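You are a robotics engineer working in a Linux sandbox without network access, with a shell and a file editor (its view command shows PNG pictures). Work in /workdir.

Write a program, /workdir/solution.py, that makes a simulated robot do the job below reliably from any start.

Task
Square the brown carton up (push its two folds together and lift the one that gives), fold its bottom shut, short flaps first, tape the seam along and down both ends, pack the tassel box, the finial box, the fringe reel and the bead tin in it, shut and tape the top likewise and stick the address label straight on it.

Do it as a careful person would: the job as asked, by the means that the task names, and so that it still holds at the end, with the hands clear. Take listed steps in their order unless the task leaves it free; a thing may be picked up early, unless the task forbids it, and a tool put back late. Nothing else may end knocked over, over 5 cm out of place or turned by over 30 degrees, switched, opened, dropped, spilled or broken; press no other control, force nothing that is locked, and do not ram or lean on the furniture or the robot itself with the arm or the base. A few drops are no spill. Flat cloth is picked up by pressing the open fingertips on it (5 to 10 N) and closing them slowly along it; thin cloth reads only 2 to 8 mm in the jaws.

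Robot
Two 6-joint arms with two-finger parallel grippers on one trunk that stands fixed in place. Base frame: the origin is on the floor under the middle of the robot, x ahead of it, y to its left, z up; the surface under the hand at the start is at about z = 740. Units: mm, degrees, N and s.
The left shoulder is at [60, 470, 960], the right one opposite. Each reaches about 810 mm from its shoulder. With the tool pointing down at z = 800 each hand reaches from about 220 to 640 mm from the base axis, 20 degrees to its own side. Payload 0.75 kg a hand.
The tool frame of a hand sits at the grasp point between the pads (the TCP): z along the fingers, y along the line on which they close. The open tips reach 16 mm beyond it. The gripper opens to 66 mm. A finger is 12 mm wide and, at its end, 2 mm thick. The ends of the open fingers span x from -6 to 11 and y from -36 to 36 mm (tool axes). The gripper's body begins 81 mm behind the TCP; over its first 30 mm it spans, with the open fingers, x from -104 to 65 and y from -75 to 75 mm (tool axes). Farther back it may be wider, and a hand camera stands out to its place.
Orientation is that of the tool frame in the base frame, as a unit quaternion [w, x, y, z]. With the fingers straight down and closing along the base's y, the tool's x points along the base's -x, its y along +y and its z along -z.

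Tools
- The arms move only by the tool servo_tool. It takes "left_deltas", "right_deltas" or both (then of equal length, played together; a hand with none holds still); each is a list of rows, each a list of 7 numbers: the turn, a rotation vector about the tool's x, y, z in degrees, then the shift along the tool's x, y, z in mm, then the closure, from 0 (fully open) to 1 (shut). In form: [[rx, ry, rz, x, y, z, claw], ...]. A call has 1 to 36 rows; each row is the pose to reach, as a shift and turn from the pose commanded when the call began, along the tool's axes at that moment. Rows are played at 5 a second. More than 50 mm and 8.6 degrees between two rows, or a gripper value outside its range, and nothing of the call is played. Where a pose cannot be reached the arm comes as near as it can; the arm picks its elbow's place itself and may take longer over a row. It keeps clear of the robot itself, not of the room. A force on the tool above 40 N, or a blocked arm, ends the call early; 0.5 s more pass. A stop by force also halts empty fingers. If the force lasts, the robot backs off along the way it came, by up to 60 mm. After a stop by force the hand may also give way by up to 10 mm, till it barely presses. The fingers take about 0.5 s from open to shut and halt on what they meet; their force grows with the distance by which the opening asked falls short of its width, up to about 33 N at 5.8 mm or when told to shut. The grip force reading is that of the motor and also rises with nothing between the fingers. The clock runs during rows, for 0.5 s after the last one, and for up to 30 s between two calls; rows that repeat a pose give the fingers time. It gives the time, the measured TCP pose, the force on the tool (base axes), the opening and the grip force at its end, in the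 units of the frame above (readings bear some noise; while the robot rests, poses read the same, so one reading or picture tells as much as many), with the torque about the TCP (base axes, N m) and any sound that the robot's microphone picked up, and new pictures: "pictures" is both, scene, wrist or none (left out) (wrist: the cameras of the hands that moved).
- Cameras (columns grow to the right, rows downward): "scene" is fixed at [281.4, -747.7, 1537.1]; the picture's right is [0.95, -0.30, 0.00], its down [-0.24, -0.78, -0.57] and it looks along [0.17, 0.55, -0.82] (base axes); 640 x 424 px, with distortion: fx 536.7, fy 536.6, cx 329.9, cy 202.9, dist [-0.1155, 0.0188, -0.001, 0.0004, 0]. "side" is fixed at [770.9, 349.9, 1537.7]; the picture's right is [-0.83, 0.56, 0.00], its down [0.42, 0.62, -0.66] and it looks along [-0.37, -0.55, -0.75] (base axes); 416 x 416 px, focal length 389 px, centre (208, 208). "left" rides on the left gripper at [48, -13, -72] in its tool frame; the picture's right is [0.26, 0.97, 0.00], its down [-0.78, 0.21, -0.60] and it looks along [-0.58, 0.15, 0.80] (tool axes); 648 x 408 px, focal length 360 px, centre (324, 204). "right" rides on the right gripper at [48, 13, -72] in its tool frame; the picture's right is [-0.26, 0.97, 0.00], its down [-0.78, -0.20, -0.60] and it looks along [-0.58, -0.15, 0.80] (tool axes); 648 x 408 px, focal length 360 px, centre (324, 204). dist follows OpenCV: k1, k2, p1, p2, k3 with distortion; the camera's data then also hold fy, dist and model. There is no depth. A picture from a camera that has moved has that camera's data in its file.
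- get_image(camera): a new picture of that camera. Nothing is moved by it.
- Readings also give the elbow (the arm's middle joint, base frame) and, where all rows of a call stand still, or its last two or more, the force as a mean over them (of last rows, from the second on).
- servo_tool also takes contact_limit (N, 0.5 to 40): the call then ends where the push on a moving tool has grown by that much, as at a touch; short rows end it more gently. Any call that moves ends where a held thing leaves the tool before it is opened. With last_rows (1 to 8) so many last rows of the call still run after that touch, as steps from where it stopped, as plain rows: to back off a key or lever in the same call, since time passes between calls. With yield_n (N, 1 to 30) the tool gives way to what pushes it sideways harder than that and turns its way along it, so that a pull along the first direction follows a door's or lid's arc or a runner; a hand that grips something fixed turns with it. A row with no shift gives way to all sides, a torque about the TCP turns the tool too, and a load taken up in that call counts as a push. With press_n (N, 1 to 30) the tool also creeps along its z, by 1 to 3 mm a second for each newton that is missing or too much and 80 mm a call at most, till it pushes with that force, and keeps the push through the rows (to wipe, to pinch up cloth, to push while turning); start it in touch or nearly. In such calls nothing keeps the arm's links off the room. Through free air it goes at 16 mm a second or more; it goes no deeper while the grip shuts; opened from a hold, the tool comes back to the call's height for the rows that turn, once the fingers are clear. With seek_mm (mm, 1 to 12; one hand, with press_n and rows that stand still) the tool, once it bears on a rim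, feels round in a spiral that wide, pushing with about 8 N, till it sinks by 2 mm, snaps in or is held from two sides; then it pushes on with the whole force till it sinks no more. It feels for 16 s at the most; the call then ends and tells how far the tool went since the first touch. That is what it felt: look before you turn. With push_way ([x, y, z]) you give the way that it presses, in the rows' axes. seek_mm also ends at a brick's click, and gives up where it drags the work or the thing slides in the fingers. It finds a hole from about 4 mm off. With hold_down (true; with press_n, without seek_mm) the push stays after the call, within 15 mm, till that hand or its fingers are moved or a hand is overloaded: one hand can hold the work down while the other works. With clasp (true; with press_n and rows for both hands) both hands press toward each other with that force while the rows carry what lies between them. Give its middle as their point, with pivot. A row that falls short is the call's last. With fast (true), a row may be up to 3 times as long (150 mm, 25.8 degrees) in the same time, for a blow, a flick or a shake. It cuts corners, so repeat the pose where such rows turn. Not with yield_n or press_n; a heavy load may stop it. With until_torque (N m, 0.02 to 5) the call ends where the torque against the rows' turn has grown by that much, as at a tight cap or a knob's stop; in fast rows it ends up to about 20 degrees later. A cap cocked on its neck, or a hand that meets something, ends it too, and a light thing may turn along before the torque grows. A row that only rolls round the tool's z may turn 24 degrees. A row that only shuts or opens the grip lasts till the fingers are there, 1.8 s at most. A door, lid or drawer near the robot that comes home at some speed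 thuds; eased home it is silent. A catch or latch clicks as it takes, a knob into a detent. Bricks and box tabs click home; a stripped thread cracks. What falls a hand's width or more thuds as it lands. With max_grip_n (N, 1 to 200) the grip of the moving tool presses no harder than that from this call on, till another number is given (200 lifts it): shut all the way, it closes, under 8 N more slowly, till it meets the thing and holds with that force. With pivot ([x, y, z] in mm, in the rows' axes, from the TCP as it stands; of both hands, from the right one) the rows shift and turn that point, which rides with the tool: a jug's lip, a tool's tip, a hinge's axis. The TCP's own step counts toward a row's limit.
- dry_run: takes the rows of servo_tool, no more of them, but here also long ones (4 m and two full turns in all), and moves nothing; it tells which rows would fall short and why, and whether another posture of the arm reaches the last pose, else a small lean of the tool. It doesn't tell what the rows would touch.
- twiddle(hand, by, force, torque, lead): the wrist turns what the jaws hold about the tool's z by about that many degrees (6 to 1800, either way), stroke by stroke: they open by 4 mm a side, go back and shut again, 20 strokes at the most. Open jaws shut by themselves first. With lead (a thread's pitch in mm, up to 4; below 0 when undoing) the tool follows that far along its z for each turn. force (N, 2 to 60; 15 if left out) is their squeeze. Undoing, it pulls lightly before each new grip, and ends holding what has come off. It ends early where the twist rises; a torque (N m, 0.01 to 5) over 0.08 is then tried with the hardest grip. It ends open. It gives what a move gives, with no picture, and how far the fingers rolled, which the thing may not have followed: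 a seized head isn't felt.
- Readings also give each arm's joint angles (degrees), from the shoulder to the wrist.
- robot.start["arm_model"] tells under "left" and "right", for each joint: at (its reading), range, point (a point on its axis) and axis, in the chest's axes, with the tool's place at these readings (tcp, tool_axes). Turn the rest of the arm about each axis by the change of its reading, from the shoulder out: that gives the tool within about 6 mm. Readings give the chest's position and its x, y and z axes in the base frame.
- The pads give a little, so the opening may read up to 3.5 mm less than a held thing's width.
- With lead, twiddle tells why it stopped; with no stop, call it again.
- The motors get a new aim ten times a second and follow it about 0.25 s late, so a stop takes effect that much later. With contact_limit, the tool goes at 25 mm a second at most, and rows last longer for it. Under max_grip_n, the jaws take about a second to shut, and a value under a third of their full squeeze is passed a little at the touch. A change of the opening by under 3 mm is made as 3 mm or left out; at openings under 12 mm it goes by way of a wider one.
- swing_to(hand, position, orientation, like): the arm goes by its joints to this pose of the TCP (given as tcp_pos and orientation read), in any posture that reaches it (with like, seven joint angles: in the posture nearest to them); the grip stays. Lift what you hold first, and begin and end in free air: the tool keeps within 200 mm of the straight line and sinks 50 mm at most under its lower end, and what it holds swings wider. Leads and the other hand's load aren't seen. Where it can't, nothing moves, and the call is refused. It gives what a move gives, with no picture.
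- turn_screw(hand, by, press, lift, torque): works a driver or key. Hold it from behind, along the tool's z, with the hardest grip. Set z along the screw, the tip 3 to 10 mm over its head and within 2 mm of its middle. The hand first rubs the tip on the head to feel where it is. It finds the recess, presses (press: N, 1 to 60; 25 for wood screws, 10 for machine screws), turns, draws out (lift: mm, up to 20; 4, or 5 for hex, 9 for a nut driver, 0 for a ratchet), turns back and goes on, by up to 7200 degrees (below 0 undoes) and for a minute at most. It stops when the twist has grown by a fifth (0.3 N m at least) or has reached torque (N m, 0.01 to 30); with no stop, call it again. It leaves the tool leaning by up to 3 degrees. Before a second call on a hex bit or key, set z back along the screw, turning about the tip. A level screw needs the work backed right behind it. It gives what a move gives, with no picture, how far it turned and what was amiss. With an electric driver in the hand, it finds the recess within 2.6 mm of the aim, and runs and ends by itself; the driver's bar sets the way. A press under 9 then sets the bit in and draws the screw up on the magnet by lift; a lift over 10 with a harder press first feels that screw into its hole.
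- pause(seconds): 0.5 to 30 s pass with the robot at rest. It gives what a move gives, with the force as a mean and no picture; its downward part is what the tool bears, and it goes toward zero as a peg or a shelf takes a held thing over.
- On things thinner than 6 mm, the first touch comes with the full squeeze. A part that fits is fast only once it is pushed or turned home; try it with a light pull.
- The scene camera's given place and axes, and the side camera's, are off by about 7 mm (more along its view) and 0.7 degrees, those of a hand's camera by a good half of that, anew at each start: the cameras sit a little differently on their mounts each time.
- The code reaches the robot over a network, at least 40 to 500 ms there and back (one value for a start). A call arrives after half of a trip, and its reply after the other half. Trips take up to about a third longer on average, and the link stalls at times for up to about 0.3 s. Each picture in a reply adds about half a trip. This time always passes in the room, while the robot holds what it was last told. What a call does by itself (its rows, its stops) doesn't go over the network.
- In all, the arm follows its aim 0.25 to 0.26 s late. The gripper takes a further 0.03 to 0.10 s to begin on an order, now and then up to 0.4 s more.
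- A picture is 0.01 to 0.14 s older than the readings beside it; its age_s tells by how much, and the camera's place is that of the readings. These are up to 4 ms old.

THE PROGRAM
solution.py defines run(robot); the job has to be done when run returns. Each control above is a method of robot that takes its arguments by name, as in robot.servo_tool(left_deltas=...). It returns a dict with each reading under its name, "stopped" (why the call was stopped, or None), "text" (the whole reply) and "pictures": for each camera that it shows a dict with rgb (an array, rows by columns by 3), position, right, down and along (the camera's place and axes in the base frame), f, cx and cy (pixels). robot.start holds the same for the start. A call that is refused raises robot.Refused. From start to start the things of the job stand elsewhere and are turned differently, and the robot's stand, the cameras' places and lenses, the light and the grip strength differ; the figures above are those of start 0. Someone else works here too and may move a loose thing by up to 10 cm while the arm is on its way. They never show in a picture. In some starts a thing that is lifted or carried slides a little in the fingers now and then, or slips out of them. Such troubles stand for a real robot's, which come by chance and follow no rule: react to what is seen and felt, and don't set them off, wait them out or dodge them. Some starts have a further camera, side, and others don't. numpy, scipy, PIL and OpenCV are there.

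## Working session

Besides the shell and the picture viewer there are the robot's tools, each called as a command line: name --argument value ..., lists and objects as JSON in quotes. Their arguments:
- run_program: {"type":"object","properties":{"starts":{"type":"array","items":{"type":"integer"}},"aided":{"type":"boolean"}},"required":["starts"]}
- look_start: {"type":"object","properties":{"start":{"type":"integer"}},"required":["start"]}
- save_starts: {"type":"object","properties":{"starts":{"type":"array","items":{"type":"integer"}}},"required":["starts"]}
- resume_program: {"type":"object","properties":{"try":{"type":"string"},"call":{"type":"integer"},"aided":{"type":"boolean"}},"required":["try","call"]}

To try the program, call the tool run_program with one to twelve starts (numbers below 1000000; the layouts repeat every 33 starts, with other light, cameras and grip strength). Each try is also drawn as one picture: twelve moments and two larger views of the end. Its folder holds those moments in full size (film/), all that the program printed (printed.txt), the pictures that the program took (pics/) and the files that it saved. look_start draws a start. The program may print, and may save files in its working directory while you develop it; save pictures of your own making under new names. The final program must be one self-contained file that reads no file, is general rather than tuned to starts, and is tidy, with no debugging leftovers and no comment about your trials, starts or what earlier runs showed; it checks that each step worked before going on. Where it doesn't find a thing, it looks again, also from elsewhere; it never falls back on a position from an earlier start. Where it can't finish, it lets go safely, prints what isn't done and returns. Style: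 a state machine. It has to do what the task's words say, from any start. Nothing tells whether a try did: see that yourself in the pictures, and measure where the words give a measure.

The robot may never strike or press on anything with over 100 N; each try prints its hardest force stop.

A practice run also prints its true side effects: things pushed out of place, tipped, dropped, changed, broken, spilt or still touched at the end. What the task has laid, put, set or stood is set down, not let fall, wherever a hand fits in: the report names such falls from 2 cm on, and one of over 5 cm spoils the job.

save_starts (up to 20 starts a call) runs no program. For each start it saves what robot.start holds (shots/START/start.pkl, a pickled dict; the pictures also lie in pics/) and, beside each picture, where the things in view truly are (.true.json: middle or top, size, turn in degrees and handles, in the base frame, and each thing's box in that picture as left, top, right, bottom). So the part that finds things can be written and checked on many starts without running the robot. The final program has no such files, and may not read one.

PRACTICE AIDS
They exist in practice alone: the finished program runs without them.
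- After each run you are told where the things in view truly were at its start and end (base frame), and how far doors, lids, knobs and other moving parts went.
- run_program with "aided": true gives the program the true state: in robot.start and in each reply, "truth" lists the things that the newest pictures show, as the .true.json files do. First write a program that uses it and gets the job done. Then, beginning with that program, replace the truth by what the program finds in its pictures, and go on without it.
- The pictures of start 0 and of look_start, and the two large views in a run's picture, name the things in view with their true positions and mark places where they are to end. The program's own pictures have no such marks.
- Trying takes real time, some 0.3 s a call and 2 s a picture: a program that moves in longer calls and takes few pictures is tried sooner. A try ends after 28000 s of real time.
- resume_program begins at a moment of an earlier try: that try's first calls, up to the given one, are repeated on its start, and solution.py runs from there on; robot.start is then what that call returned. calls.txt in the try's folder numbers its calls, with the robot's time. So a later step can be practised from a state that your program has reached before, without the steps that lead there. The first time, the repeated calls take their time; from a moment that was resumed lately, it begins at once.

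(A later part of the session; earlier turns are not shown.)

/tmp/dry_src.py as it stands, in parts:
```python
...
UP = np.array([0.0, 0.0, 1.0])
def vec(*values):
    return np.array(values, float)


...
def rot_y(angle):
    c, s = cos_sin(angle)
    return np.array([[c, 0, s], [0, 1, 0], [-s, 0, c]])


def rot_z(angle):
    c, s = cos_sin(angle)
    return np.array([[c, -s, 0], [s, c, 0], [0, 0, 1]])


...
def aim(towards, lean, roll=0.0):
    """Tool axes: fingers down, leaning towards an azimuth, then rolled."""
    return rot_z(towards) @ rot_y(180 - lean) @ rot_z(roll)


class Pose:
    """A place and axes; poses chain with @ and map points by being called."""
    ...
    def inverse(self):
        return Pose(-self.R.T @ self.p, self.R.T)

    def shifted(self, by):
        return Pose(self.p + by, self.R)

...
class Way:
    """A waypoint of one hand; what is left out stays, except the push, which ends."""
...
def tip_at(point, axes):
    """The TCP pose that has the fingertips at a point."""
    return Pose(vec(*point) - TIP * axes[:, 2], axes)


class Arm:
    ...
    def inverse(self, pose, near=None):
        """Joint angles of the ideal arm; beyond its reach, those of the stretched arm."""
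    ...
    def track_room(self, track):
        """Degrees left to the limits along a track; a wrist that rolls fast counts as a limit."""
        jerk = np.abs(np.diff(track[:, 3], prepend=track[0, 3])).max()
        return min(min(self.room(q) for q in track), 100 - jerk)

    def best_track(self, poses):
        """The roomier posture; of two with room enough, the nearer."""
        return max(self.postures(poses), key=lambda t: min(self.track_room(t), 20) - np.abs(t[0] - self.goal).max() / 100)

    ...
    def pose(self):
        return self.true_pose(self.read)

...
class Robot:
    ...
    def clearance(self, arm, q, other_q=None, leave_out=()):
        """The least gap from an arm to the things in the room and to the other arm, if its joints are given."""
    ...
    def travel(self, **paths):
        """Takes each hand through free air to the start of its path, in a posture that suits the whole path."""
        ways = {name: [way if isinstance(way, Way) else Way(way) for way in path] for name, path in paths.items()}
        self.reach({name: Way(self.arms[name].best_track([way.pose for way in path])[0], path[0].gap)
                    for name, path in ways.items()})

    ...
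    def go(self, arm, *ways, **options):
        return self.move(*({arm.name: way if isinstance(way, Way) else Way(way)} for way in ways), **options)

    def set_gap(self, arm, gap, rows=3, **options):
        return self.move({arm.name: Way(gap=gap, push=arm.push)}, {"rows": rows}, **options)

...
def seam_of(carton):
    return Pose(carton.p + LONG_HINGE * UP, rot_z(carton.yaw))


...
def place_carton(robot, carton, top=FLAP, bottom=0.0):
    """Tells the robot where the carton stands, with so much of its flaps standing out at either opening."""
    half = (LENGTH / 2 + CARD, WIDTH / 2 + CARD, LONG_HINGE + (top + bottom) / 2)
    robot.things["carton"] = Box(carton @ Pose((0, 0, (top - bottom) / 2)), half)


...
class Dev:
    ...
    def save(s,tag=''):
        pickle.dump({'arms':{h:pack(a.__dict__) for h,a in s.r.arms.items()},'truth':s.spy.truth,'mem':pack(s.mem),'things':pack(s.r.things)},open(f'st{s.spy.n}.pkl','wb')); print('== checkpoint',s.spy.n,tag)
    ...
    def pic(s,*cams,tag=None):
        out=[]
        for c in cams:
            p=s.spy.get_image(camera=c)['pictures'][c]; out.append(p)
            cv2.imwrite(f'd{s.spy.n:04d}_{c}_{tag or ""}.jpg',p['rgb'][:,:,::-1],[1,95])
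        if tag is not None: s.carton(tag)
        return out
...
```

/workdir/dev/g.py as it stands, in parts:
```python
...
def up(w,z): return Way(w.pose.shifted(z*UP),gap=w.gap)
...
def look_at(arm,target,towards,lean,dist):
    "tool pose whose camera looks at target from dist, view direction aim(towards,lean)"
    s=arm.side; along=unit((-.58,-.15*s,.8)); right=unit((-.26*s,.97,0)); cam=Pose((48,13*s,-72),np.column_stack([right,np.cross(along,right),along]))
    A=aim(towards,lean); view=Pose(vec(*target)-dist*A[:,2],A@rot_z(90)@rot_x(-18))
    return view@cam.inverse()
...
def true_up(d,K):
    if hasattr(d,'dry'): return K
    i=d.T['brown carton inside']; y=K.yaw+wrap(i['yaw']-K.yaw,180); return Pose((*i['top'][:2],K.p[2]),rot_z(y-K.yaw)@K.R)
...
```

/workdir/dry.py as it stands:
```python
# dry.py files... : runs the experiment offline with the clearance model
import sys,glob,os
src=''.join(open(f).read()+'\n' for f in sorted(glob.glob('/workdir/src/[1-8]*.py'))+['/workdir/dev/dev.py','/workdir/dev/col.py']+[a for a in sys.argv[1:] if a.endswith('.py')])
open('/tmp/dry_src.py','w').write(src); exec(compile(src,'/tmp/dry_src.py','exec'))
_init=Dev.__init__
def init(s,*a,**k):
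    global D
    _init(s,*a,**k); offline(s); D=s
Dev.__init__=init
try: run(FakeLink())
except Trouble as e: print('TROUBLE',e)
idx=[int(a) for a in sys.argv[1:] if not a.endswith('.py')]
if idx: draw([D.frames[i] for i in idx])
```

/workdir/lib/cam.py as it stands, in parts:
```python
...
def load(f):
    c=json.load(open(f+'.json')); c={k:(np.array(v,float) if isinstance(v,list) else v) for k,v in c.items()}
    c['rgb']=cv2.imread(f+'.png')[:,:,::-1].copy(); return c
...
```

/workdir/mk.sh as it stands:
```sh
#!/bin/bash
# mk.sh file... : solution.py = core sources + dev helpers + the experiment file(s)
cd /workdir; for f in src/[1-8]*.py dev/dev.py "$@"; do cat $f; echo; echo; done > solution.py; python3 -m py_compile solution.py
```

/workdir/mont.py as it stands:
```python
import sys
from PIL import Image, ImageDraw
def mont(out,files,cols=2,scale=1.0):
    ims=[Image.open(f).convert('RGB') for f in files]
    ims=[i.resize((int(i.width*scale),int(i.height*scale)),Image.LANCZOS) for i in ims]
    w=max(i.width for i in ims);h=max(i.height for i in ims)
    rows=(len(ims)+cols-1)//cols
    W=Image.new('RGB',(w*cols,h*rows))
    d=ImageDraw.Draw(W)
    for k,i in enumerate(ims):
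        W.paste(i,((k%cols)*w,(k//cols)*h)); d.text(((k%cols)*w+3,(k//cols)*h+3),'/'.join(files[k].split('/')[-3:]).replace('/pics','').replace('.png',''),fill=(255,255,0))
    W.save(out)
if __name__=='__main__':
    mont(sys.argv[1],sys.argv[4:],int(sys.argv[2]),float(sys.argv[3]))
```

View /workdir/v/a.png

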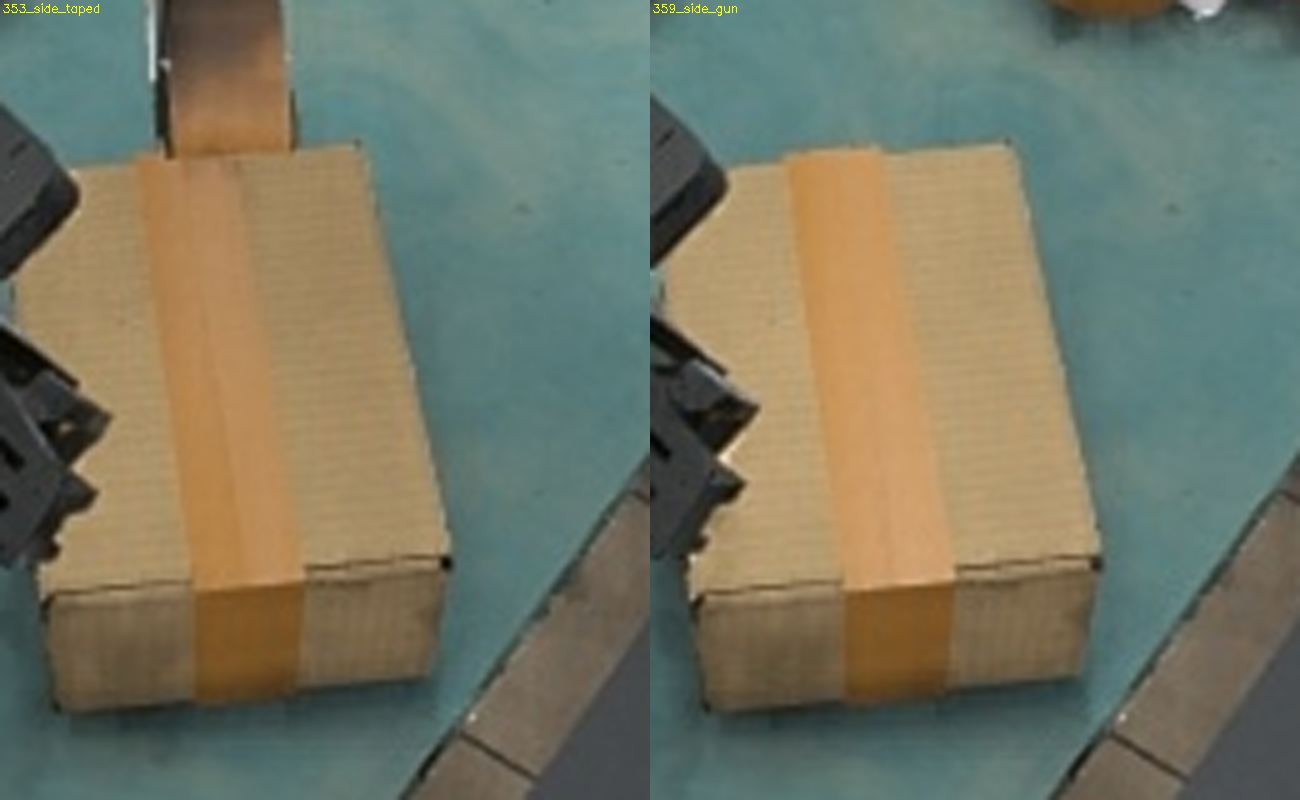

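View /workdir/runs/051_start18/film.png

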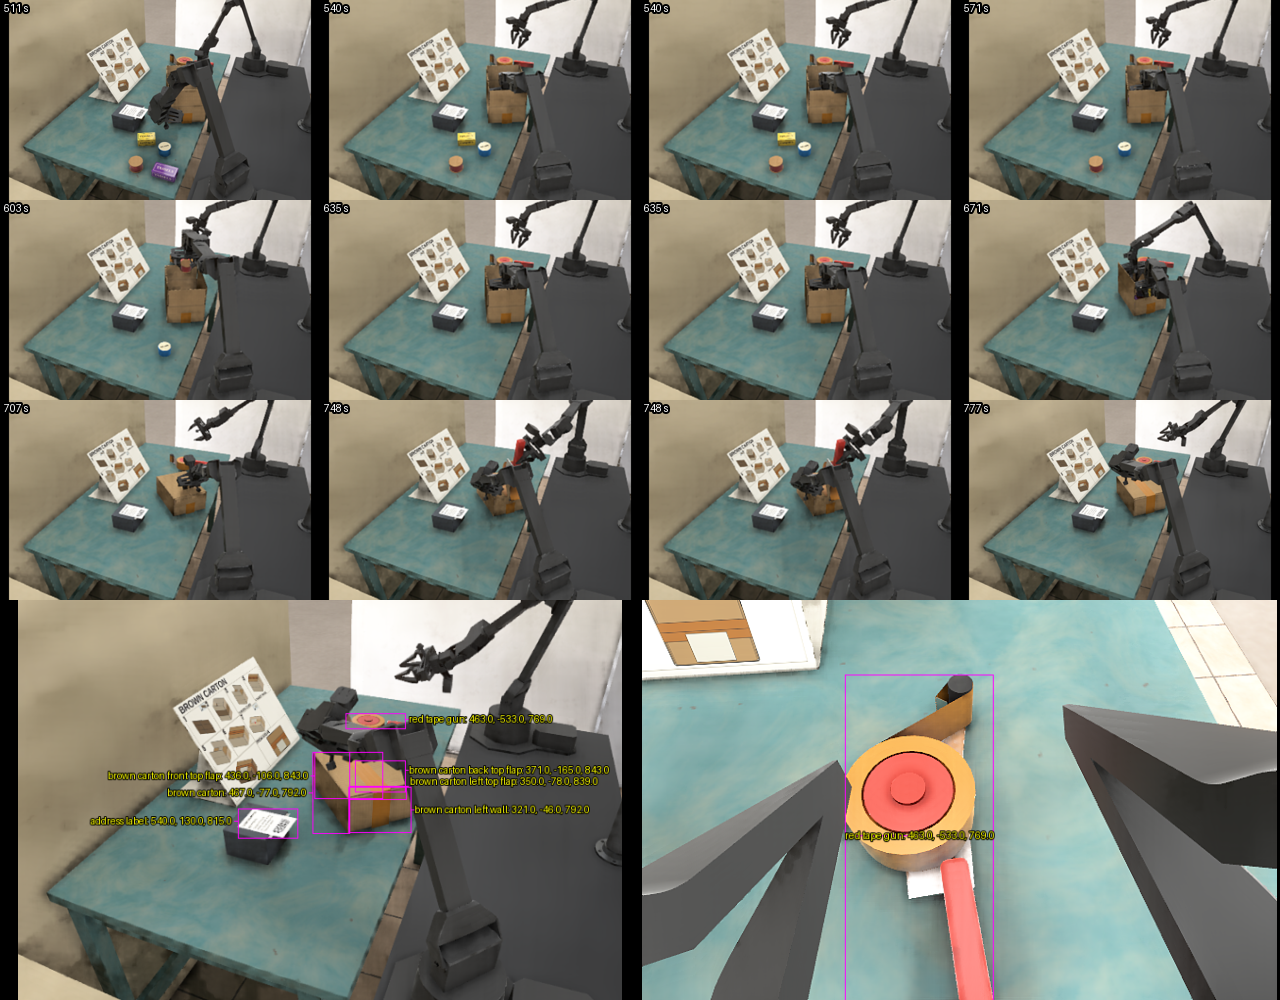

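```bash
cd /workdir
python3 - <<'E'
import json,glob,cv2,numpy as np
ims=[]
for s in range(23):
    for c in ('left','side','scene'):
        f=f'shots/{s}/pics/000_{c}'
        try: T=json.load(open(f+'.true.json'))['things']
        except: continue
        for t in T:
            if t['name']=='address label':
                b=t['box']; w=b[2]-b[0]
                ims.append((w*(b[3]-b[1]),s,c,b))
ims.sort(reverse=True); print(ims[:12])
out=[]
for a,s,c,b in ims[:8]:
    im=cv2.imread(f'shots/{s}/pics/000_{c}.png'); cx,cy=(b[0]+b[2])//2,(b[1]+b[3])//2; r=max(b[2]-b[0],b[3]-b[1])
    im=cv2.copyMakeBorder(im,300,300,300,300,0); cr=im[cy+300-r:cy+300+r,cx+300-r:cx+300+r]; out.append(cv2.resize(cr,(400,400),interpolation=cv2.INTER_CUBIC))
cv2.imwrite('v/a.png',np.vstack([np.hstack(out[:4]),np.hstack(out[4:])]))
for s in range(23):
    T={}
    for f in glob.glob(f'shots/{s}/pics/*.true.json'):
        for t in json.load(open(f))['things']: T[t['name']]=t
    print(s,[(T[n]['centre'],T[n]['yaw'],T[n]['size'],T[n].get('handles')) for n in('address label','label feeder') if n in T])
E
ls runs | head -20
```

```text
003_start0
004_start0
005_start18
006_start1
006_start18
007_start18
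008_start18
009_start18
010_start18
011_start18
012_start18
013_start18
014_start18
015_start18
016_start18
017_start18
018_start18
019_start18
020_start18
021_start18Traceback (most recent call last):
  File "<stdin>", line 10, in <module>
KeyError: 'box'
```

View /workdir/v/a.png

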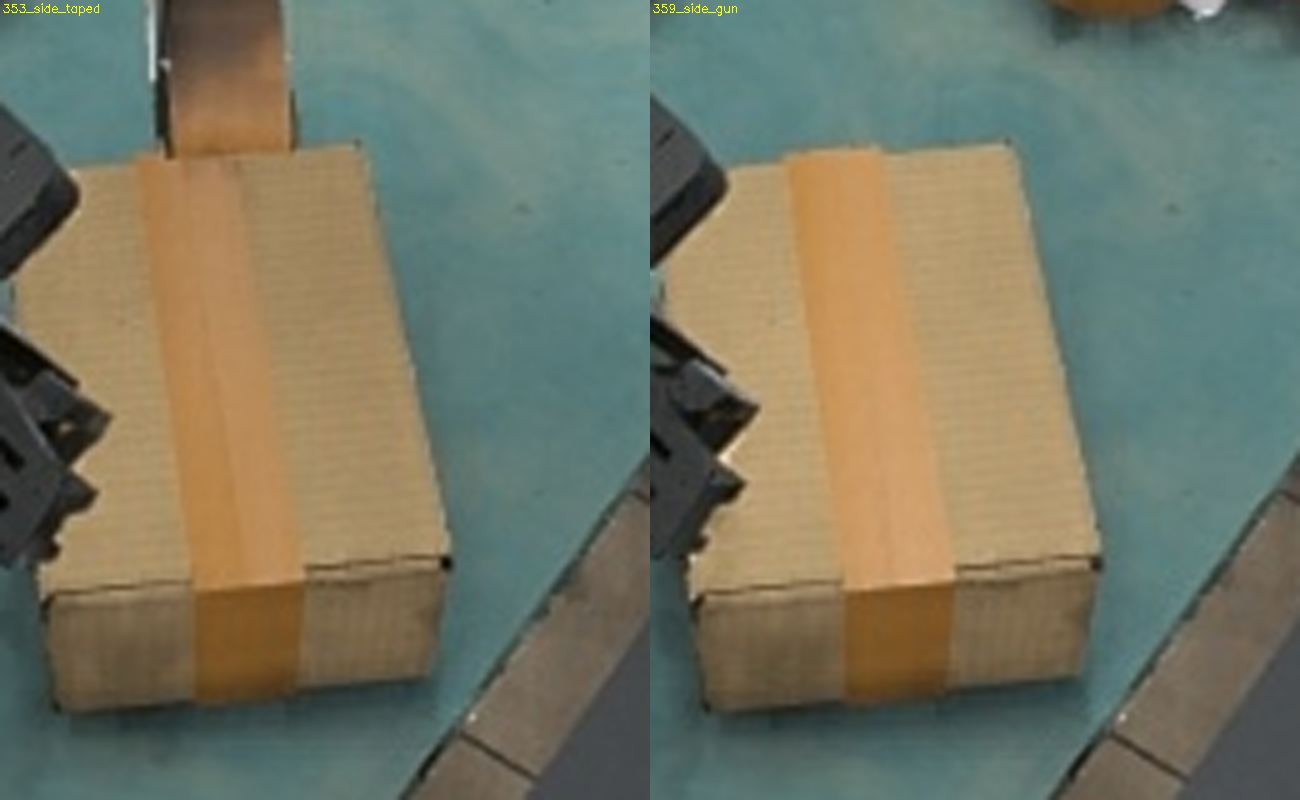

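```bash
cd /workdir; rm -f v/a.png; python3 - <<'E'
import json,glob,cv2,numpy as np
ims=[]
for s in range(23):
    for c in ('left','side','scene'):
        f=f'shots/{s}/pics/000_{c}'
        try: T=json.load(open(f+'.true.json'))['things']
        except: continue
        for t in T:
            if t['name']=='address label' and 'box' in t:
                b=t['box']; w=b[2]-b[0]
                ims.append((w*(b[3]-b[1]),s,c,b))
ims.sort(reverse=True); print(ims[:8])
out=[]
for a,s,c,b in ims[:8]:
    im=cv2.imread(f'shots/{s}/pics/000_{c}.png'); cx,cy=(b[0]+b[2])//2,(b[1]+b[3])//2; r=min(290,max(b[2]-b[0],b[3]-b[1]))
    im=cv2.copyMakeBorder(im,300,300,300,300,0); cr=im[cy+300-r:cy+300+r,cx+300-r:cx+300+r]; out.append(cv2.resize(cr,(400,400),interpolation=cv2.INTER_CUBIC))
cv2.imwrite('v/a.png',np.vstack([np.hstack(out[:4]),np.hstack(out[4:])]))
for s in range(23):
    T={}
    for f in glob.glob(f'shots/{s}/pics/*.true.json'):
        for t in json.load(open(f))['things']: T[t['name']]=t
    print(s,[(T[n]['centre'],T[n]['yaw']) for n in('address label','label feeder') if n in T])
E
```

```text
[(16029, 2, 'left', [206, 170, 343, 287]), (11211, 22, 'left', [182, 202, 293, 303]), (10920, 0, 'left', [201, 201, 306, 305]), (9919, 19, 'left', [220, 218, 329, 309]), (8964, 14, 'left', [236, 195, 344, 278]), (8500, 18, 'left', [155, 125, 240, 225]), (8064, 11, 'left', [202, 182, 298, 266]), (7820, 15, 'left', [145, 238, 230, 330])]
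0 [([540.0, 30.0, 815.0], -90.0), ([566.0, 30.0, 777.0], -90.0)]
1 [([531.0, 193.0, 815.0], -78.0)]
2 [([510.0, 83.0, 815.0], -111.0), ([534.0, 74.0, 777.0], -111.0)]
3 [([524.0, 100.0, 815.0], -82.0), ([550.0, 103.0, 777.0], -82.0)]
4 [([515.0, 11.0, 815.0], -87.0)]
5 [([590.0, 80.0, 815.0], -90.0)]
6 [([617.0, 153.0, 815.0], -56.0)]
7 [([546.0, 135.0, 815.0], -65.0)]
8 [([590.0, 80.0, 815.0], -90.0), ([616.0, 80.0, 777.0], -90.0)]
9 [([629.0, -56.0, 815.0], -92.0)]
10 [([590.0, 80.0, 815.0], -90.0), ([616.0, 80.0, 777.0], -90.0)]
11 [([574.0, 25.0, 815.0], -71.0)]
12 [([540.0, 30.0, 815.0], -90.0)]
13 [([576.0, 50.0, 815.0], -71.0)]
14 [([541.0, 40.0, 815.0], -122.0)]
15 [([573.0, 32.0, 815.0], -83.0), ([599.0, 35.0, 777.0], -83.0)]
16 [([559.0, 98.0, 815.0], -79.0)]
17 [([579.0, 127.0, 815.0], -79.0)]
18 [([540.0, 130.0, 815.0], -90.0), ([566.0, 130.0, 777.0], -90.0)]
19 [([568.0, 132.0, 815.0], -107.0), ([593.0, 124.0, 777.0], -107.0)]
20 [([522.0, 163.0, 815.0], -76.0)]
21 [([598.0, 219.0, 815.0], -76.0), ([624.0, 225.0, 777.0], -76.0)]
22 [([552.0, 68.0, 815.0], -64.0)]
```

View /workdir/v/a.png

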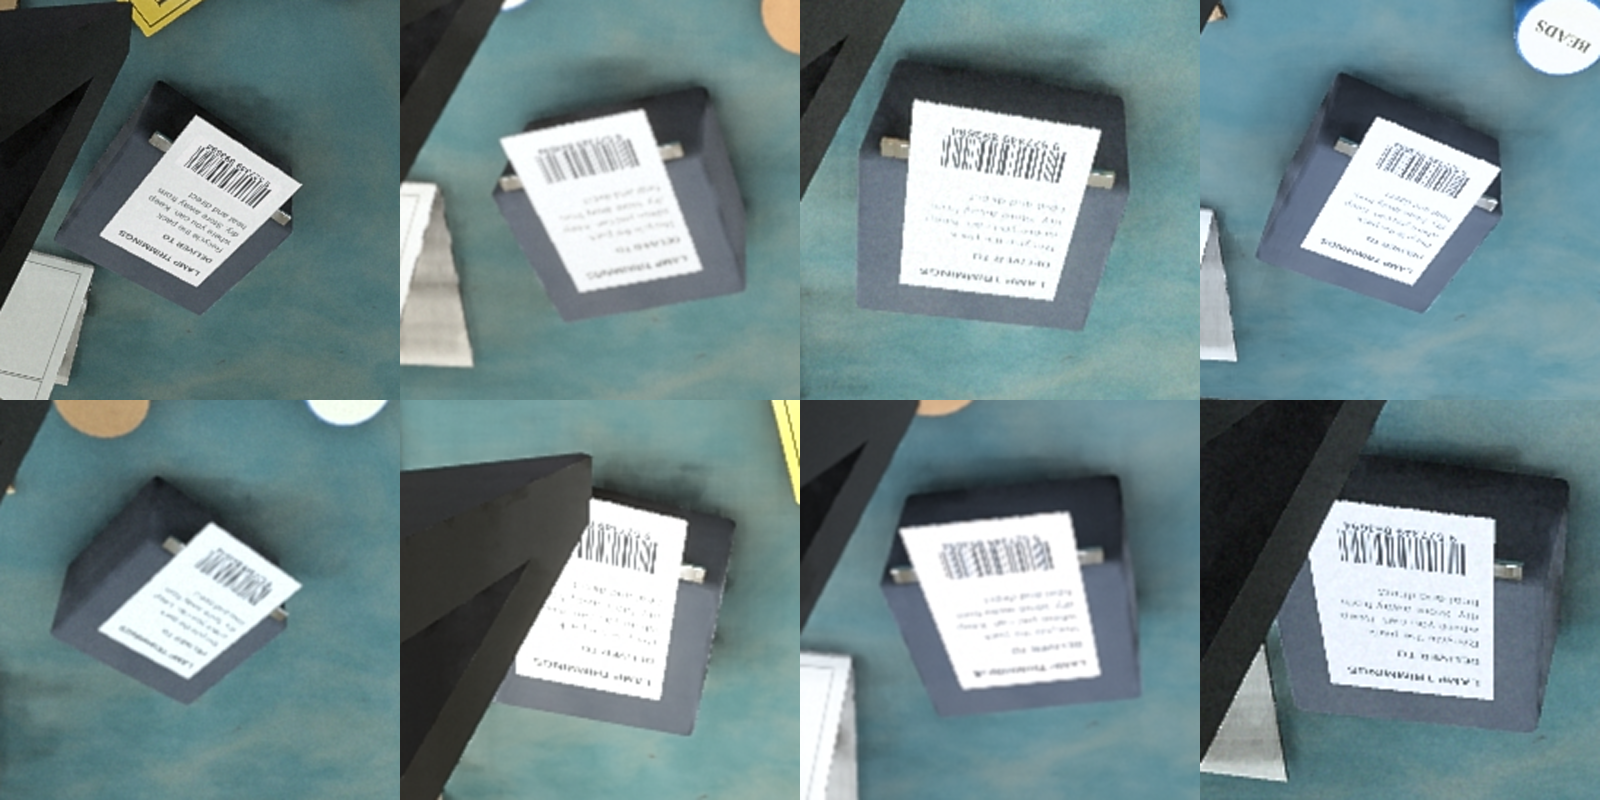

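```bash
cd /workdir; rm -f v/a.png; ls runs/003_start0 runs/004_start0 runs/005_start18 | head -60; ls runs/004_start0/pics | head -40; ls v
```

```text
runs/003_start0:
calls.txt
film
film.png
pics
printed.txt
solution.py

runs/004_start0:
calls.txt
film
film.png
pics
printed.txt
solution.py

runs/005_start18:
calls.txt
film
film.png
pics
printed.txt
solution.py
st11.pkl
st17.pkl
st20.pkl
st23.pkl
st26.pkl
st29.pkl
000_left.json
000_left.png
000_right.json
000_right.png
000_scene.json
000_scene.png
000_side.json
000_side.png
003_left.json
003_left.png
006_left.json
006_left.png
008_left.json
008_left.png
011_left.json
011_left.png
013_left.json
013_left.png
018_right.json
018_right.png
022_right.json
022_right.png
025_right.json
025_right.png
029_right.json
029_right.png
033_right.json
033_right.png
037_right.json
037_right.png
041_right.json
041_right.png
044_right.json
044_right.png
b.png
c.png
s0_left.png
s0_right.png
s0_scene.png
s0_side.png
scenes.png
```

```bash
cd /workdir; python3 mont.py v/a.png 3 0.9 runs/004_start0/pics/0{03,06,08,11,13}_left.png runs/004_start0/pics/018_right.png
```

```text
(no output)
```

View /workdir/v/a.png

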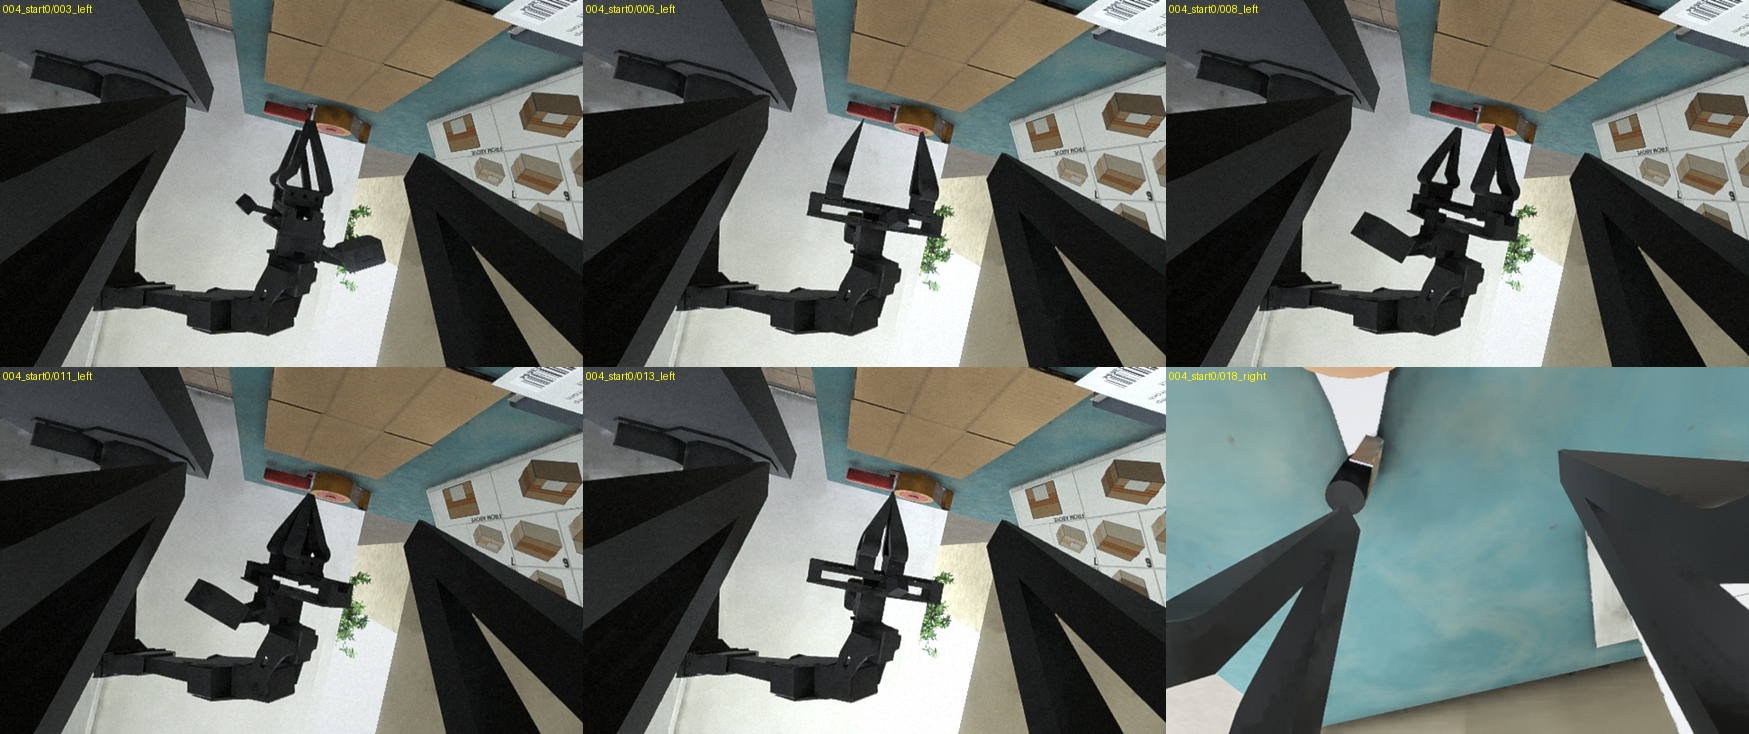

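```bash
cd /workdir; ls runs/003_start0/pics | tr '\n' ' '; python3 - <<'E'
import cv2,glob,numpy as np
fs=sorted(glob.glob('/workdir/runs/003_start0/pics/*.png'))
sc=[]
for f in fs:
    im=cv2.imread(f); sc.append(((im.min(2)>190).mean(),f))
sc.sort(reverse=True); print(sc[:4])
cv2.imwrite('/workdir/v/a.png',np.vstack([cv2.resize(cv2.imread(f)[::-1,::-1],(1296,816),interpolation=cv2.INTER_CUBIC) for _,f in sc[:2]]))
E
```

```text
000_left.json 000_left.png 000_right.json 000_right.png 000_scene.json 000_scene.png 000_side.json 000_side.png 003_right.json 003_right.png 006_right.json 006_right.png 008_right.json 008_right.png 010_right.json 010_right.png 013_right.json 013_right.png 015_right.json 015_right.png 017_right.json 017_right.png 018_right.json 018_right.png 018_scene.json 018_scene.png [(np.float64(0.1835209392398935), '/workdir/runs/003_start0/pics/003_right.png'), (np.float64(0.1629410251755023), '/workdir/runs/003_start0/pics/008_right.png'), (np.float64(0.12097240199704141), '/workdir/runs/003_start0/pics/000_side.png'), (np.float64(0.1155251452432825), '/workdir/runs/003_start0/pics/006_right.png')]
```

View /workdir/v/a.png

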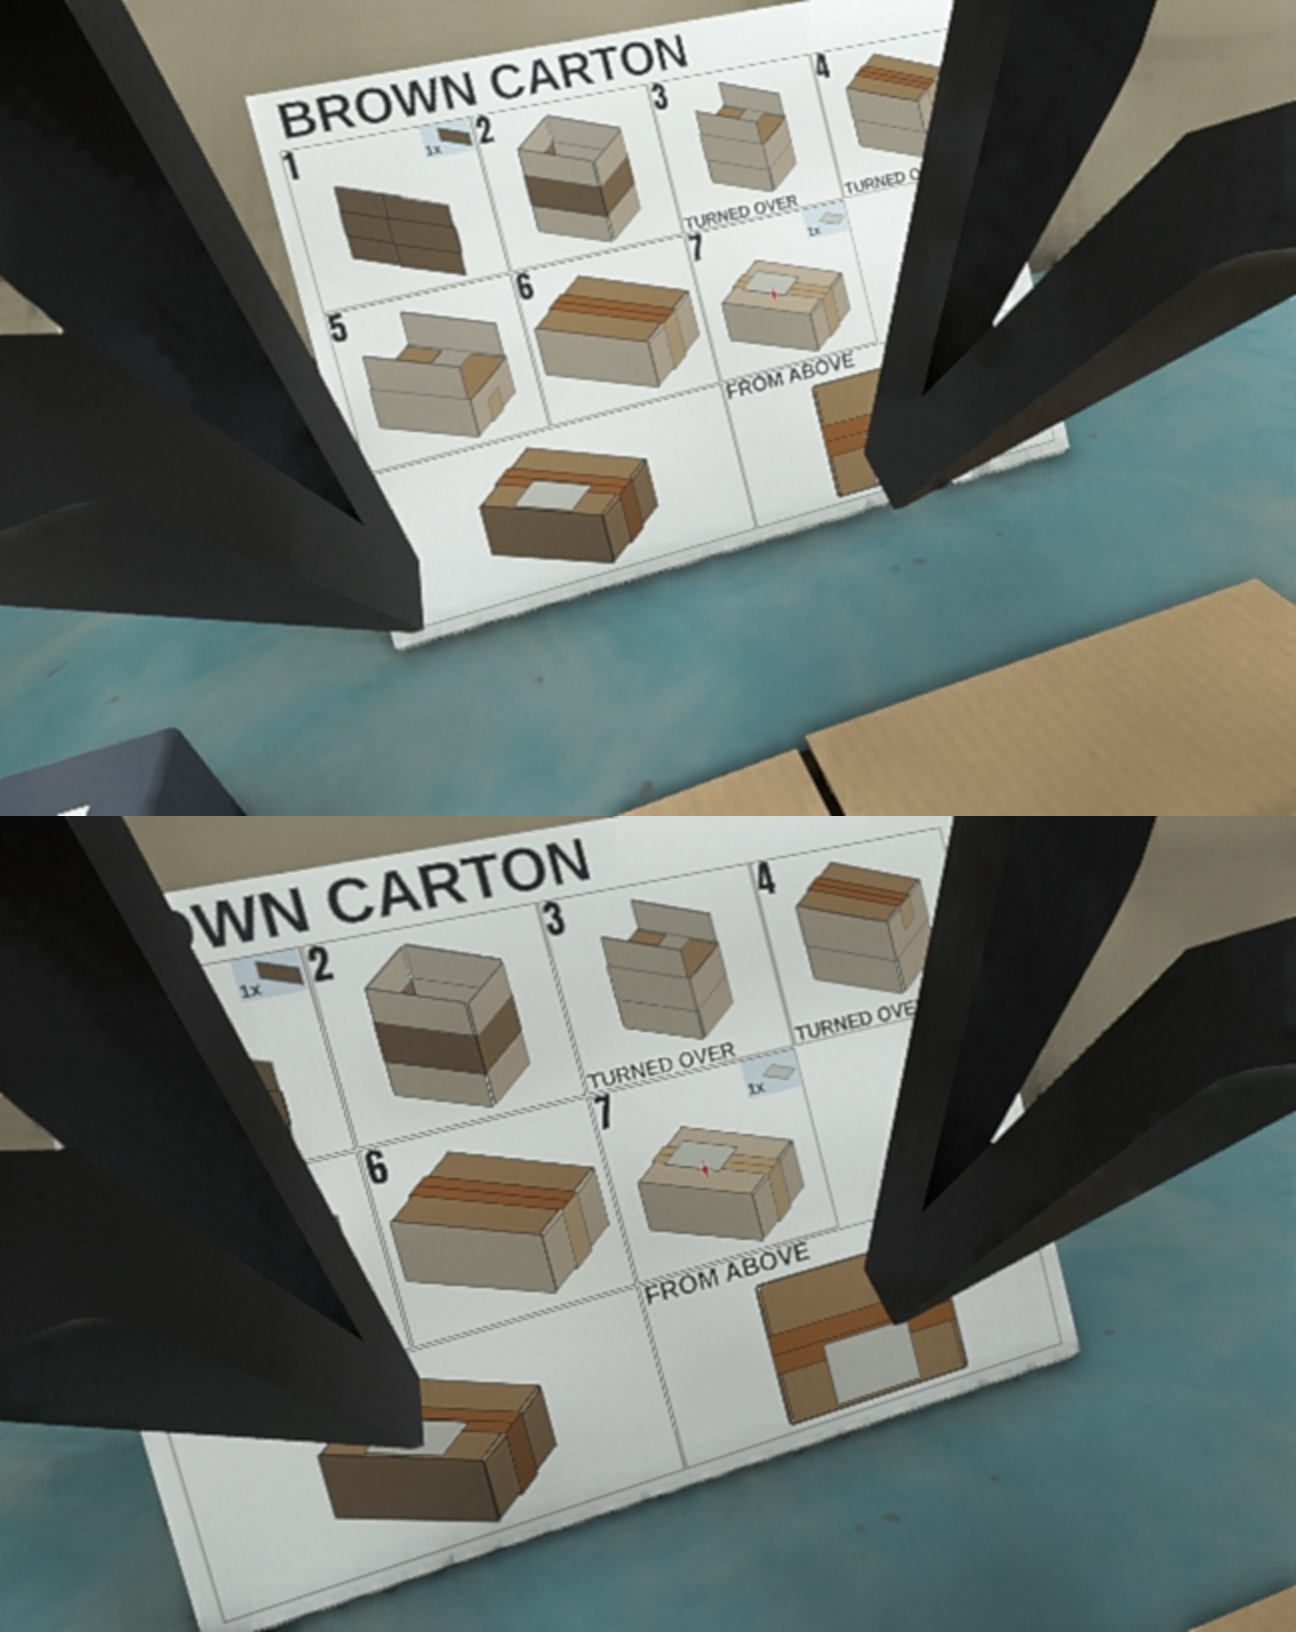

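```bash
cd /workdir; cat lib/cam.py; cat lib/cal0.py; cat /tmp/c3.py; cat dev/cal.json
```

```text
import numpy as np, json, cv2
def load(f):
    c=json.load(open(f+'.json')); c={k:(np.array(v,float) if isinstance(v,list) else v) for k,v in c.items()}
    c['rgb']=cv2.imread(f+'.png')[:,:,::-1].copy(); return c
def proj(c,P):
    d=np.asarray(P,float)-c['position']; z=d@c['along']; x=d@c['right']/z; y=d@c['down']/z
    if 'dist' in c:
        k1,k2,p1,p2,k3=c['dist']; r=x*x+y*y; g=1+r*(k1+r*(k2+r*k3))
        x,y=x*g+2*p1*x*y+p2*(r+2*x*x),y*g+p1*(r+2*y*y)+2*p2*x*y
    return np.stack([c['f']*x+c['cx'],c.get('fy',c['f'])*y+c['cy']],-1)
def ray(c,uv):
    uv=np.asarray(uv,float); x0=(uv[...,0]-c['cx'])/c['f']; y0=(uv[...,1]-c['cy'])/c.get('fy',c['f']); x,y=x0,y0
    if 'dist' in c:
        k1,k2,p1,p2,k3=c['dist']
        for i in range(12):
            r=x*x+y*y; g=1+r*(k1+r*(k2+r*k3))
            x,y=(x0-2*p1*x*y-p2*(r+2*x*x))/g,(y0-p1*(r+2*y*y)-2*p2*x*y)/g
    return x[...,None]*c['right']+y[...,None]*c['down']+c['along']
def hit(c,uv,z):
    d=ray(c,uv); return c['position']+d*((z-c['position'][2])/d[...,2])[...,None]
def rect(c,o,ex,ey,n,m,res):
    u,v=np.meshgrid(np.arange(n)*res,np.arange(m)*res)
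    P=np.asarray(o)+u[...,None]*np.asarray(ex)+v[...,None]*np.asarray(ey); q=proj(c,P).astype(np.float32)
    return cv2.remap(c['rgb'],q[...,0]-.5,q[...,1]-.5,cv2.INTER_CUBIC)
import sys; sys.path.insert(0,'/workdir/lib')
from cam import *; from kin import *; import pickle
from scipy.optimize import least_squares
from scipy.ndimage import map_coordinates
def zt(Y): return np.where(Y>-50,747.5+(120-Y)*5.5/170,753.5)
def model(g):
    a,b,yl,yr,s,ys=g
    L=[] # p0,p1,outward,kind
    for sx in (-1,1):
        L+=[((sx*a,yl-s-4),(sx*a,ys+8),(sx,0),0),((sx*b,ys-8),(sx*b,yr+s+4),(sx,0),0),
            ((sx*54,yl-s),(sx*(a-4),yl-s),(0,1),0),((sx*56,yr+s),(sx*(b-4),yr+s),(0,-1),0),((sx*56,ys),(sx*(a-4),ys),(0,1),1)]
    L+=[((-44,yl),(44,yl),(0,1),0),((-46,yr),(46,yr),(0,-1),0)]
    P=[];N=[];K=[]
    for k,(p0,p1,n,kind) in enumerate(L):
        m=[16,22,8,8,8,16,22,8,8,8,8,8][k]
        for t in np.linspace(0,1,m):
            p=V(*p0)*(1-t)+V(*p1)*t; P.append([*p,zt(p[1])]); N.append([*n,0]); K.append(kind)
    return np.array(P,float),np.array(N,float),np.array(K)
def search(c,P,N,K,S,mask):
    q=proj(c,P); t=proj(c,P+np.cross(N,[0,0,1]))-q; t/=np.linalg.norm(t,axis=1)[:,None]
    n=np.c_[t[:,1],-t[:,0]]; n*=np.sign(np.sum(n*(proj(c,P+N)-q),1))[:,None]
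    s=np.arange(-S-2,S+2.1,.5); im=c['rgb'].astype(np.float32); f=cv2.GaussianBlur(im[...,0]*1.3-im[...,2],(0,0),.7)
    X=q[:,None]+s[None,:,None]*n[:,None]
    pr=sum(map_coordinates(f,[X[...,1]+k*t[:,1:]-.5,X[...,0]+k*t[:,:1]-.5],order=1,mode='nearest') for k in(-2,0,2))/3
    bad=map_coordinates(mask.astype(float),[X[...,1],X[...,0]],order=0,cval=1).max(1)>0
    g=pr[:,:-2]-pr[:,2:]; out=np.zeros(len(P)); ok=~bad&((P-c['position'])@c['along']>50)
    for i in np.where(ok)[0]:
        if K[i]:
            k=np.argmin(pr[i,2:-2])+2; th=(pr[i,k]+np.percentile(pr[i],85))/2
            w=np.clip(th-pr[i],0,None)*(abs(s-s[k])<7); ok[i]=th-pr[i,k]>15; out[i]=(w@s)/max(w.sum(),1e-6)
        else:
            gi=g[i]; pk=np.where((gi[1:-1]>=gi[2:])&(gi[1:-1]>gi[:-2])&(gi[1:-1]>max(10,.45*gi.max())))[0]+1
            if not len(pk): ok[i]=False; continue
            k=pk[0]; out[i]=s[k+1]+.25*(gi[k-1]-gi[k+1])/(gi[k-1]-2*gi[k]+gi[k+1])
    return ok,q+out[:,None]*n,n
def camat(c,p,R,p2,R2):
    D=R2@R.T; d=dict(c); d['position']=p2+D@(c['position']-p)
    for k in('right','down','along'): d[k]=D@c[k]
    return d
exec(open('/tmp/c2.py').read().split('def tcam')[0])
def fk2(h,j,tl):
    s=SG[h]; A=rv([tl[0],tl[1],0])@rz(s*j[0]); U=A@rv([tl[2],0,0])@ry(j[1]); E=SH[h]+U@V(60,0,300); B=U@rv([tl[3],0,tl[4]])@ry(j[2]); W=E+B[:,2]*300
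    R=B@rv([tl[5],0,0])@rz(s*j[3])@rv([tl[6],0,0])@ry(j[4])@rv([tl[7],0,0])@rz(s*j[5]); return W+R[:,2]*199.7,R
names=['off']*6+['cam']*6+['flex']*6+['back']*6+['gain']*6+['f']+['tilt']*8+['sin']*6+['cos']*6+['sin2']*6+['cos2']*6+['k1']+['base']*3
names=np.array(names)
def tcam(h,d,x,tq):
    j,p,R,c=d[:4]; g=lambda n:x[names==n]; a=np.radians(j)
    dj=x[:6]+g('flex')*tq+g('back')*np.tanh(tq/.05)+g('gain')*j/100+g('sin')*np.sin(a)+g('cos')*np.cos(a)+g('sin2')*np.sin(2*a)+g('cos2')*np.cos(2*a)
    p0,R0=fk(h,j); p1,R1=fk2(h,j+dj,g('tilt')); pt=p+p1-p0+g('base')*3; Rt=R1@R0.T@R
    c=camat(c,p,R,pt,Rt); c=camat(c,c['position'],Rt,c['position']+Rt@x[6:9],Rt@rv(x[9:12])); c['f']=c['f']*(1+x[30]/100); c['dist']=[g('k1')[0]/20,0,0,0,0]; return c
for (run,h),D in data.items():
  TQ=[torques(h,d[0]) for d in D]
  ch=np.array([np.abs(l[3]['rgb'][...,0].astype(int)-l[3]['rgb'][...,2]) for l in D]); mask=cv2.dilate((np.percentile(ch,75,axis=0)<16).astype(np.uint8),np.ones((5,5)))
  P,N,K=model(G0); P=P+D[0][10]
  obs=[(d[4]&(abs(d[9][:3]).max()<30),d[5],d[6]) for d in D]
  X=np.zeros(len(names)); sig=np.ones(len(names)); sig[:6]=3; sig[6:9]=4; sig[9:12]=.5
  for k,extra in enumerate([[],[],['flex'],['back'],['gain'],['tilt'],['sin','cos'],['sin2','cos2'],['f','k1'],['base']]):
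    use=np.isin(names,['off','cam']+extra); x=X.copy()
    def f(y):
        x[use]=y; e=np.concatenate([np.sum((proj(tcam(h,d,x,tq),P[o[0]])-o[1][o[0]])*o[2][o[0]],1) for d,tq,o in zip(D,TQ,obs)])
        return np.r_[e/(1+e*e)**.25*.4,y/sig[use]]
    r=least_squares(f,x[use],x_scale=sig[use],max_nfev=12); x[use]=r.x
    if k<2: X=x.copy(); obs=[search(tcam(h,d,x,tq),P,N,K,7,mask) for d,tq in zip(D,TQ)]
    if k: print(run,h,extra,round(r.cost,1),*[x[names==n] for n in extra or ['off','cam']])
{"18": {"right": [-0.2976489577415041, -0.050766680902953665, 0.4338639351427786, 0.9047187382073291, 1.474415917501812, -0.976935547769103, 8.039168983343977, -1.0210461922503822, 3.0104072533348796, 1.1608406153737578, 2.6717696285587733, -0.19452665721135373, 0.11462776703189995, -0.2782658053896995, -0.10144372966167997], "left": [0.4268696738358414, 0.22135772043299984, 0.04825699162599124, -1.5915309106105542, -1.1217352890850236, 1.281723820933298, -2.167763742332293, -0.7279844460271065, 1.4598496061638429, 2.659776551204063, 3.8643106737391673, -1.2244151278777338, -0.2259908021507997, -0.28952226703492356, -0.07697641900231787]}, "1": {"right": [1.063865436131354, 0.31018779012862874, -0.7709913074660195, -3.5256833636507494, -1.0747361160501734, 0.42783399809619654, -7.378609846060542, 2.97890588495141, -1.116542121375018, -0.1667283794080713, 1.1856657406817621, 4.300215573911412, 0.32515906888495844, -0.34453818495843413, -0.0002676269598046381], "left": [-0.7971951238629978, 0.07971480313149333, -0.521578340422433, 3.0143447885590424, -0.17435928267431913, 1.6220329357884655, -0.13525133996753325, 2.345297341123862, 0.31290543392708814, -3.9202487582020713, 2.2399852580767776, 3.2465499802484095, -0.3238626966261167, -0.020939801607905373, -0.060815098509187676]}}
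```

```bash
cd /workdir; cat > src/70_label.py <<'E'
# ---------------------------------------------------------------- the label
# The label's frame: origin amid it, x along it from the end that stands out over the feeder, z up.

LABEL = (114.0, 76.0)
LABEL_HEIGHT = 815.0
LABEL_HOLD = 14.0  # how far the fingertips reach onto the free end
LABEL_PITCH = 12.0


def label_grip(skew, roll):
    """The hand's pose in the label's frame: one finger over its free end and one under it."""
    return tip_at((LABEL_HOLD - LABEL[0] / 2, 0, 0), rot_y(LABEL_PITCH) @ aim(skew, 90, roll))
E
cat > dev/e3.py <<'E'
def lab(d,tag,cams=('side',)):
    if hasattr(d,'dry'): return
    d.pic(*cams); t=d.T['address label']; L=d.r.left; G=(L.pose@d.mem['lg'].inverse())
    print(f'[{d.spy.n}]',tag,{k:v for k,v in t.items() if k not in('name','box')},'hand says',G.p,round(G.yaw-90,1),'gap',L.gap,'F',L.force)
def run(robot):
    d=Dev(robot,state=(51,359)); r=d.r; L,R=r.left,r.right; E=d.mem['K']=true_up(d,d.mem['K']); S=seam_of(E); place_carton(r,E,0); R.carry={}
    Lb=Pose((540,130,815),rot_z(0))
    r.travel(left=[look_at(L,Lb((-20,0,0)),-30,30,260)]); r.set_gap(L,66,1); d.pic('left')
    end=E@Pose((10,-41,54),rot_z(180))
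    for sk in (0,-20,-40):
      for ro in (90,-90):
        g=label_grip(sk,ro); tr=L.best_track([Lb@g,Lb.shifted(vec(-100,0,80))@g,end.shifted(60*UP)@g,end@g]); print(sk,ro,round(L.track_room(tr)),[round(r.clearance(L,q)) for q in tr],tr[[0,-1]].round())
    g=d.mem['lg']=label_grip(-20,90)
    w=lambda x,z,gap=None,p=0:Way(Lb@Pose((x,0,z),rot_y(p))@g,gap)
    r.travel(left=[w(-40,0,26),w(0,0),w(-100,80),end@g]); r.go(L,w(0,0),speed=40); lab(d,'at',('side','left')); d.save()
    r.set_gap(L,0,5); lab(d,'shut',('side','left'))
    r.go(L,w(-20,2),speed=30); lab(d,'20',('side',))
    r.go(L,w(-60,5),speed=30); lab(d,'60',('side',))
    r.go(L,w(-100,15),speed=40); lab(d,'100',('side','left'))
    r.go(L,w(-100,110),speed=80); lab(d,'up',('side','left','scene')); d.save()
    r.go(L,end.shifted(60*UP)@g,speed=100); lab(d,'over',('side','left','scene')); d.save()
    r.go(L,end.shifted(30*UP)@g,speed=40); lab(d,'30',('side',))
    r.go(L,end.shifted(15*UP)@g,speed=40); lab(d,'15',('side',))
    r.go(L,end.shifted(5*UP)@g,speed=40); lab(d,'5',('side','left')); d.save()
E
python3 dry.py dev/g.py dev/e3.py
```

```text
~360 rows 13 room {'l': 34, 'l5': 59} 
~361 rows 2 room {'l': 48, 'l5': 72} 
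0 90 23 [2, 41, 19, -38] [[  56.   47.  103.   67.  -62. -119.]
 [  62.   44.  100.   21.  -42. -103.]]
0 -90 23 [16, 41, 19, -38] [[ 56.  47. 103.  67. -62.  61.]
 [ 62.  44. 100.  21. -42.  77.]]
-20 90 25 [14, 46, 19, -38] [[ 47.  43. 115.  33. -59. -98.]
 [ 52.  45.  99. -22. -44. -73.]]
-20 -90 25 [14, 46, 19, -38] [[ 47.  43. 115.  33. -59.  82.]
 [ 52.  45.  99. -22. -44. 107.]]
-40 90 20 [10, 58, 14, -39] [[ 35.  44. 118.  -4. -62. -82.]
 [ 44.  50.  88. -58. -54. -48.]]
-40 -90 20 [10, 58, 14, -39] [[ 35.  44. 118.  -4. -62.  98.]
 [ 44.  50.  88. -58. -54. 132.]]
~362 rows 8 room {'l': 39, 'l5': 10} 
~363 rows 2 room {'l': 36, 'l5': 0} 
~364 rows 9 room {'l': 28, 'l5': 17} 
~365 rows 5 room {'l': 27, 'l5': 59} 
~366 rows 6 room {'l': 27, 'l5': 59} 
~367 rows 4 room {'l': 27, 'l5': 60} 
~368 rows 7 room {'l': 28, 'l5': 62} l.motor/platform:9@6
~369 rows 6 room {'l': 30, 'l5': 65} l.motor/platform:4@0 l.d405/platform:11@5
~370 rows 6 room {'l': 36, 'l5': 57} 
~371 rows 10 room {'l': 34, 'l5': 37} 
~372 rows 4 room {'l': 30, 'l5': 38} 
~373 rows 2 room {'l': 28, 'l5': 41} l.cam/lw:4@1 l.cam/fw:5@1 l.cam/lt:7@1 l.cam/ft:8@1
~374 rows 2 room {'l': 26, 'l5': 43} l.cam/fw:3@1 l.cam/lw:3@1 l.cam/ft:6@1 l.cam/lt:6@1
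```

```bash
cd /workdir; sed -i 's/label_grip(-20,90)/label_grip(-10,90)/; s/Pose((10,-41,54)/Pose((15,-41,54)/; s/w(-60,5),speed=30/w(-55,8),speed=30/; s/w(-100,15),speed=40/w(-75,35),speed=40/; s/w(-100,110)/w(-85,110)/; s/w(-100,80),end/w(-80,80),end/' dev/e3.py; python3 dry.py dev/g.py dev/e3.py | tail -11; ./mk.sh dev/g.py dev/e3.py
```

```text
~364 rows 10 room {'l': 27, 'l5': 16} 
~365 rows 5 room {'l': 25, 'l5': 60} 
~366 rows 6 room {'l': 25, 'l5': 60} 
~367 rows 4 room {'l': 26, 'l5': 60} 
~368 rows 6 room {'l': 27, 'l5': 62} l.motor/platform:10@5
~369 rows 5 room {'l': 30, 'l5': 64} 
~370 rows 5 room {'l': 37, 'l5': 59} 
~371 rows 10 room {'l': 36, 'l5': 35} 
~372 rows 4 room {'l': 31, 'l5': 36} 
~373 rows 2 room {'l': 29, 'l5': 40} l.cam/lw:12@1
~374 rows 2 room {'l': 28, 'l5': 42} l.cam/lw:10@1 l.cam/lt:12@1
```

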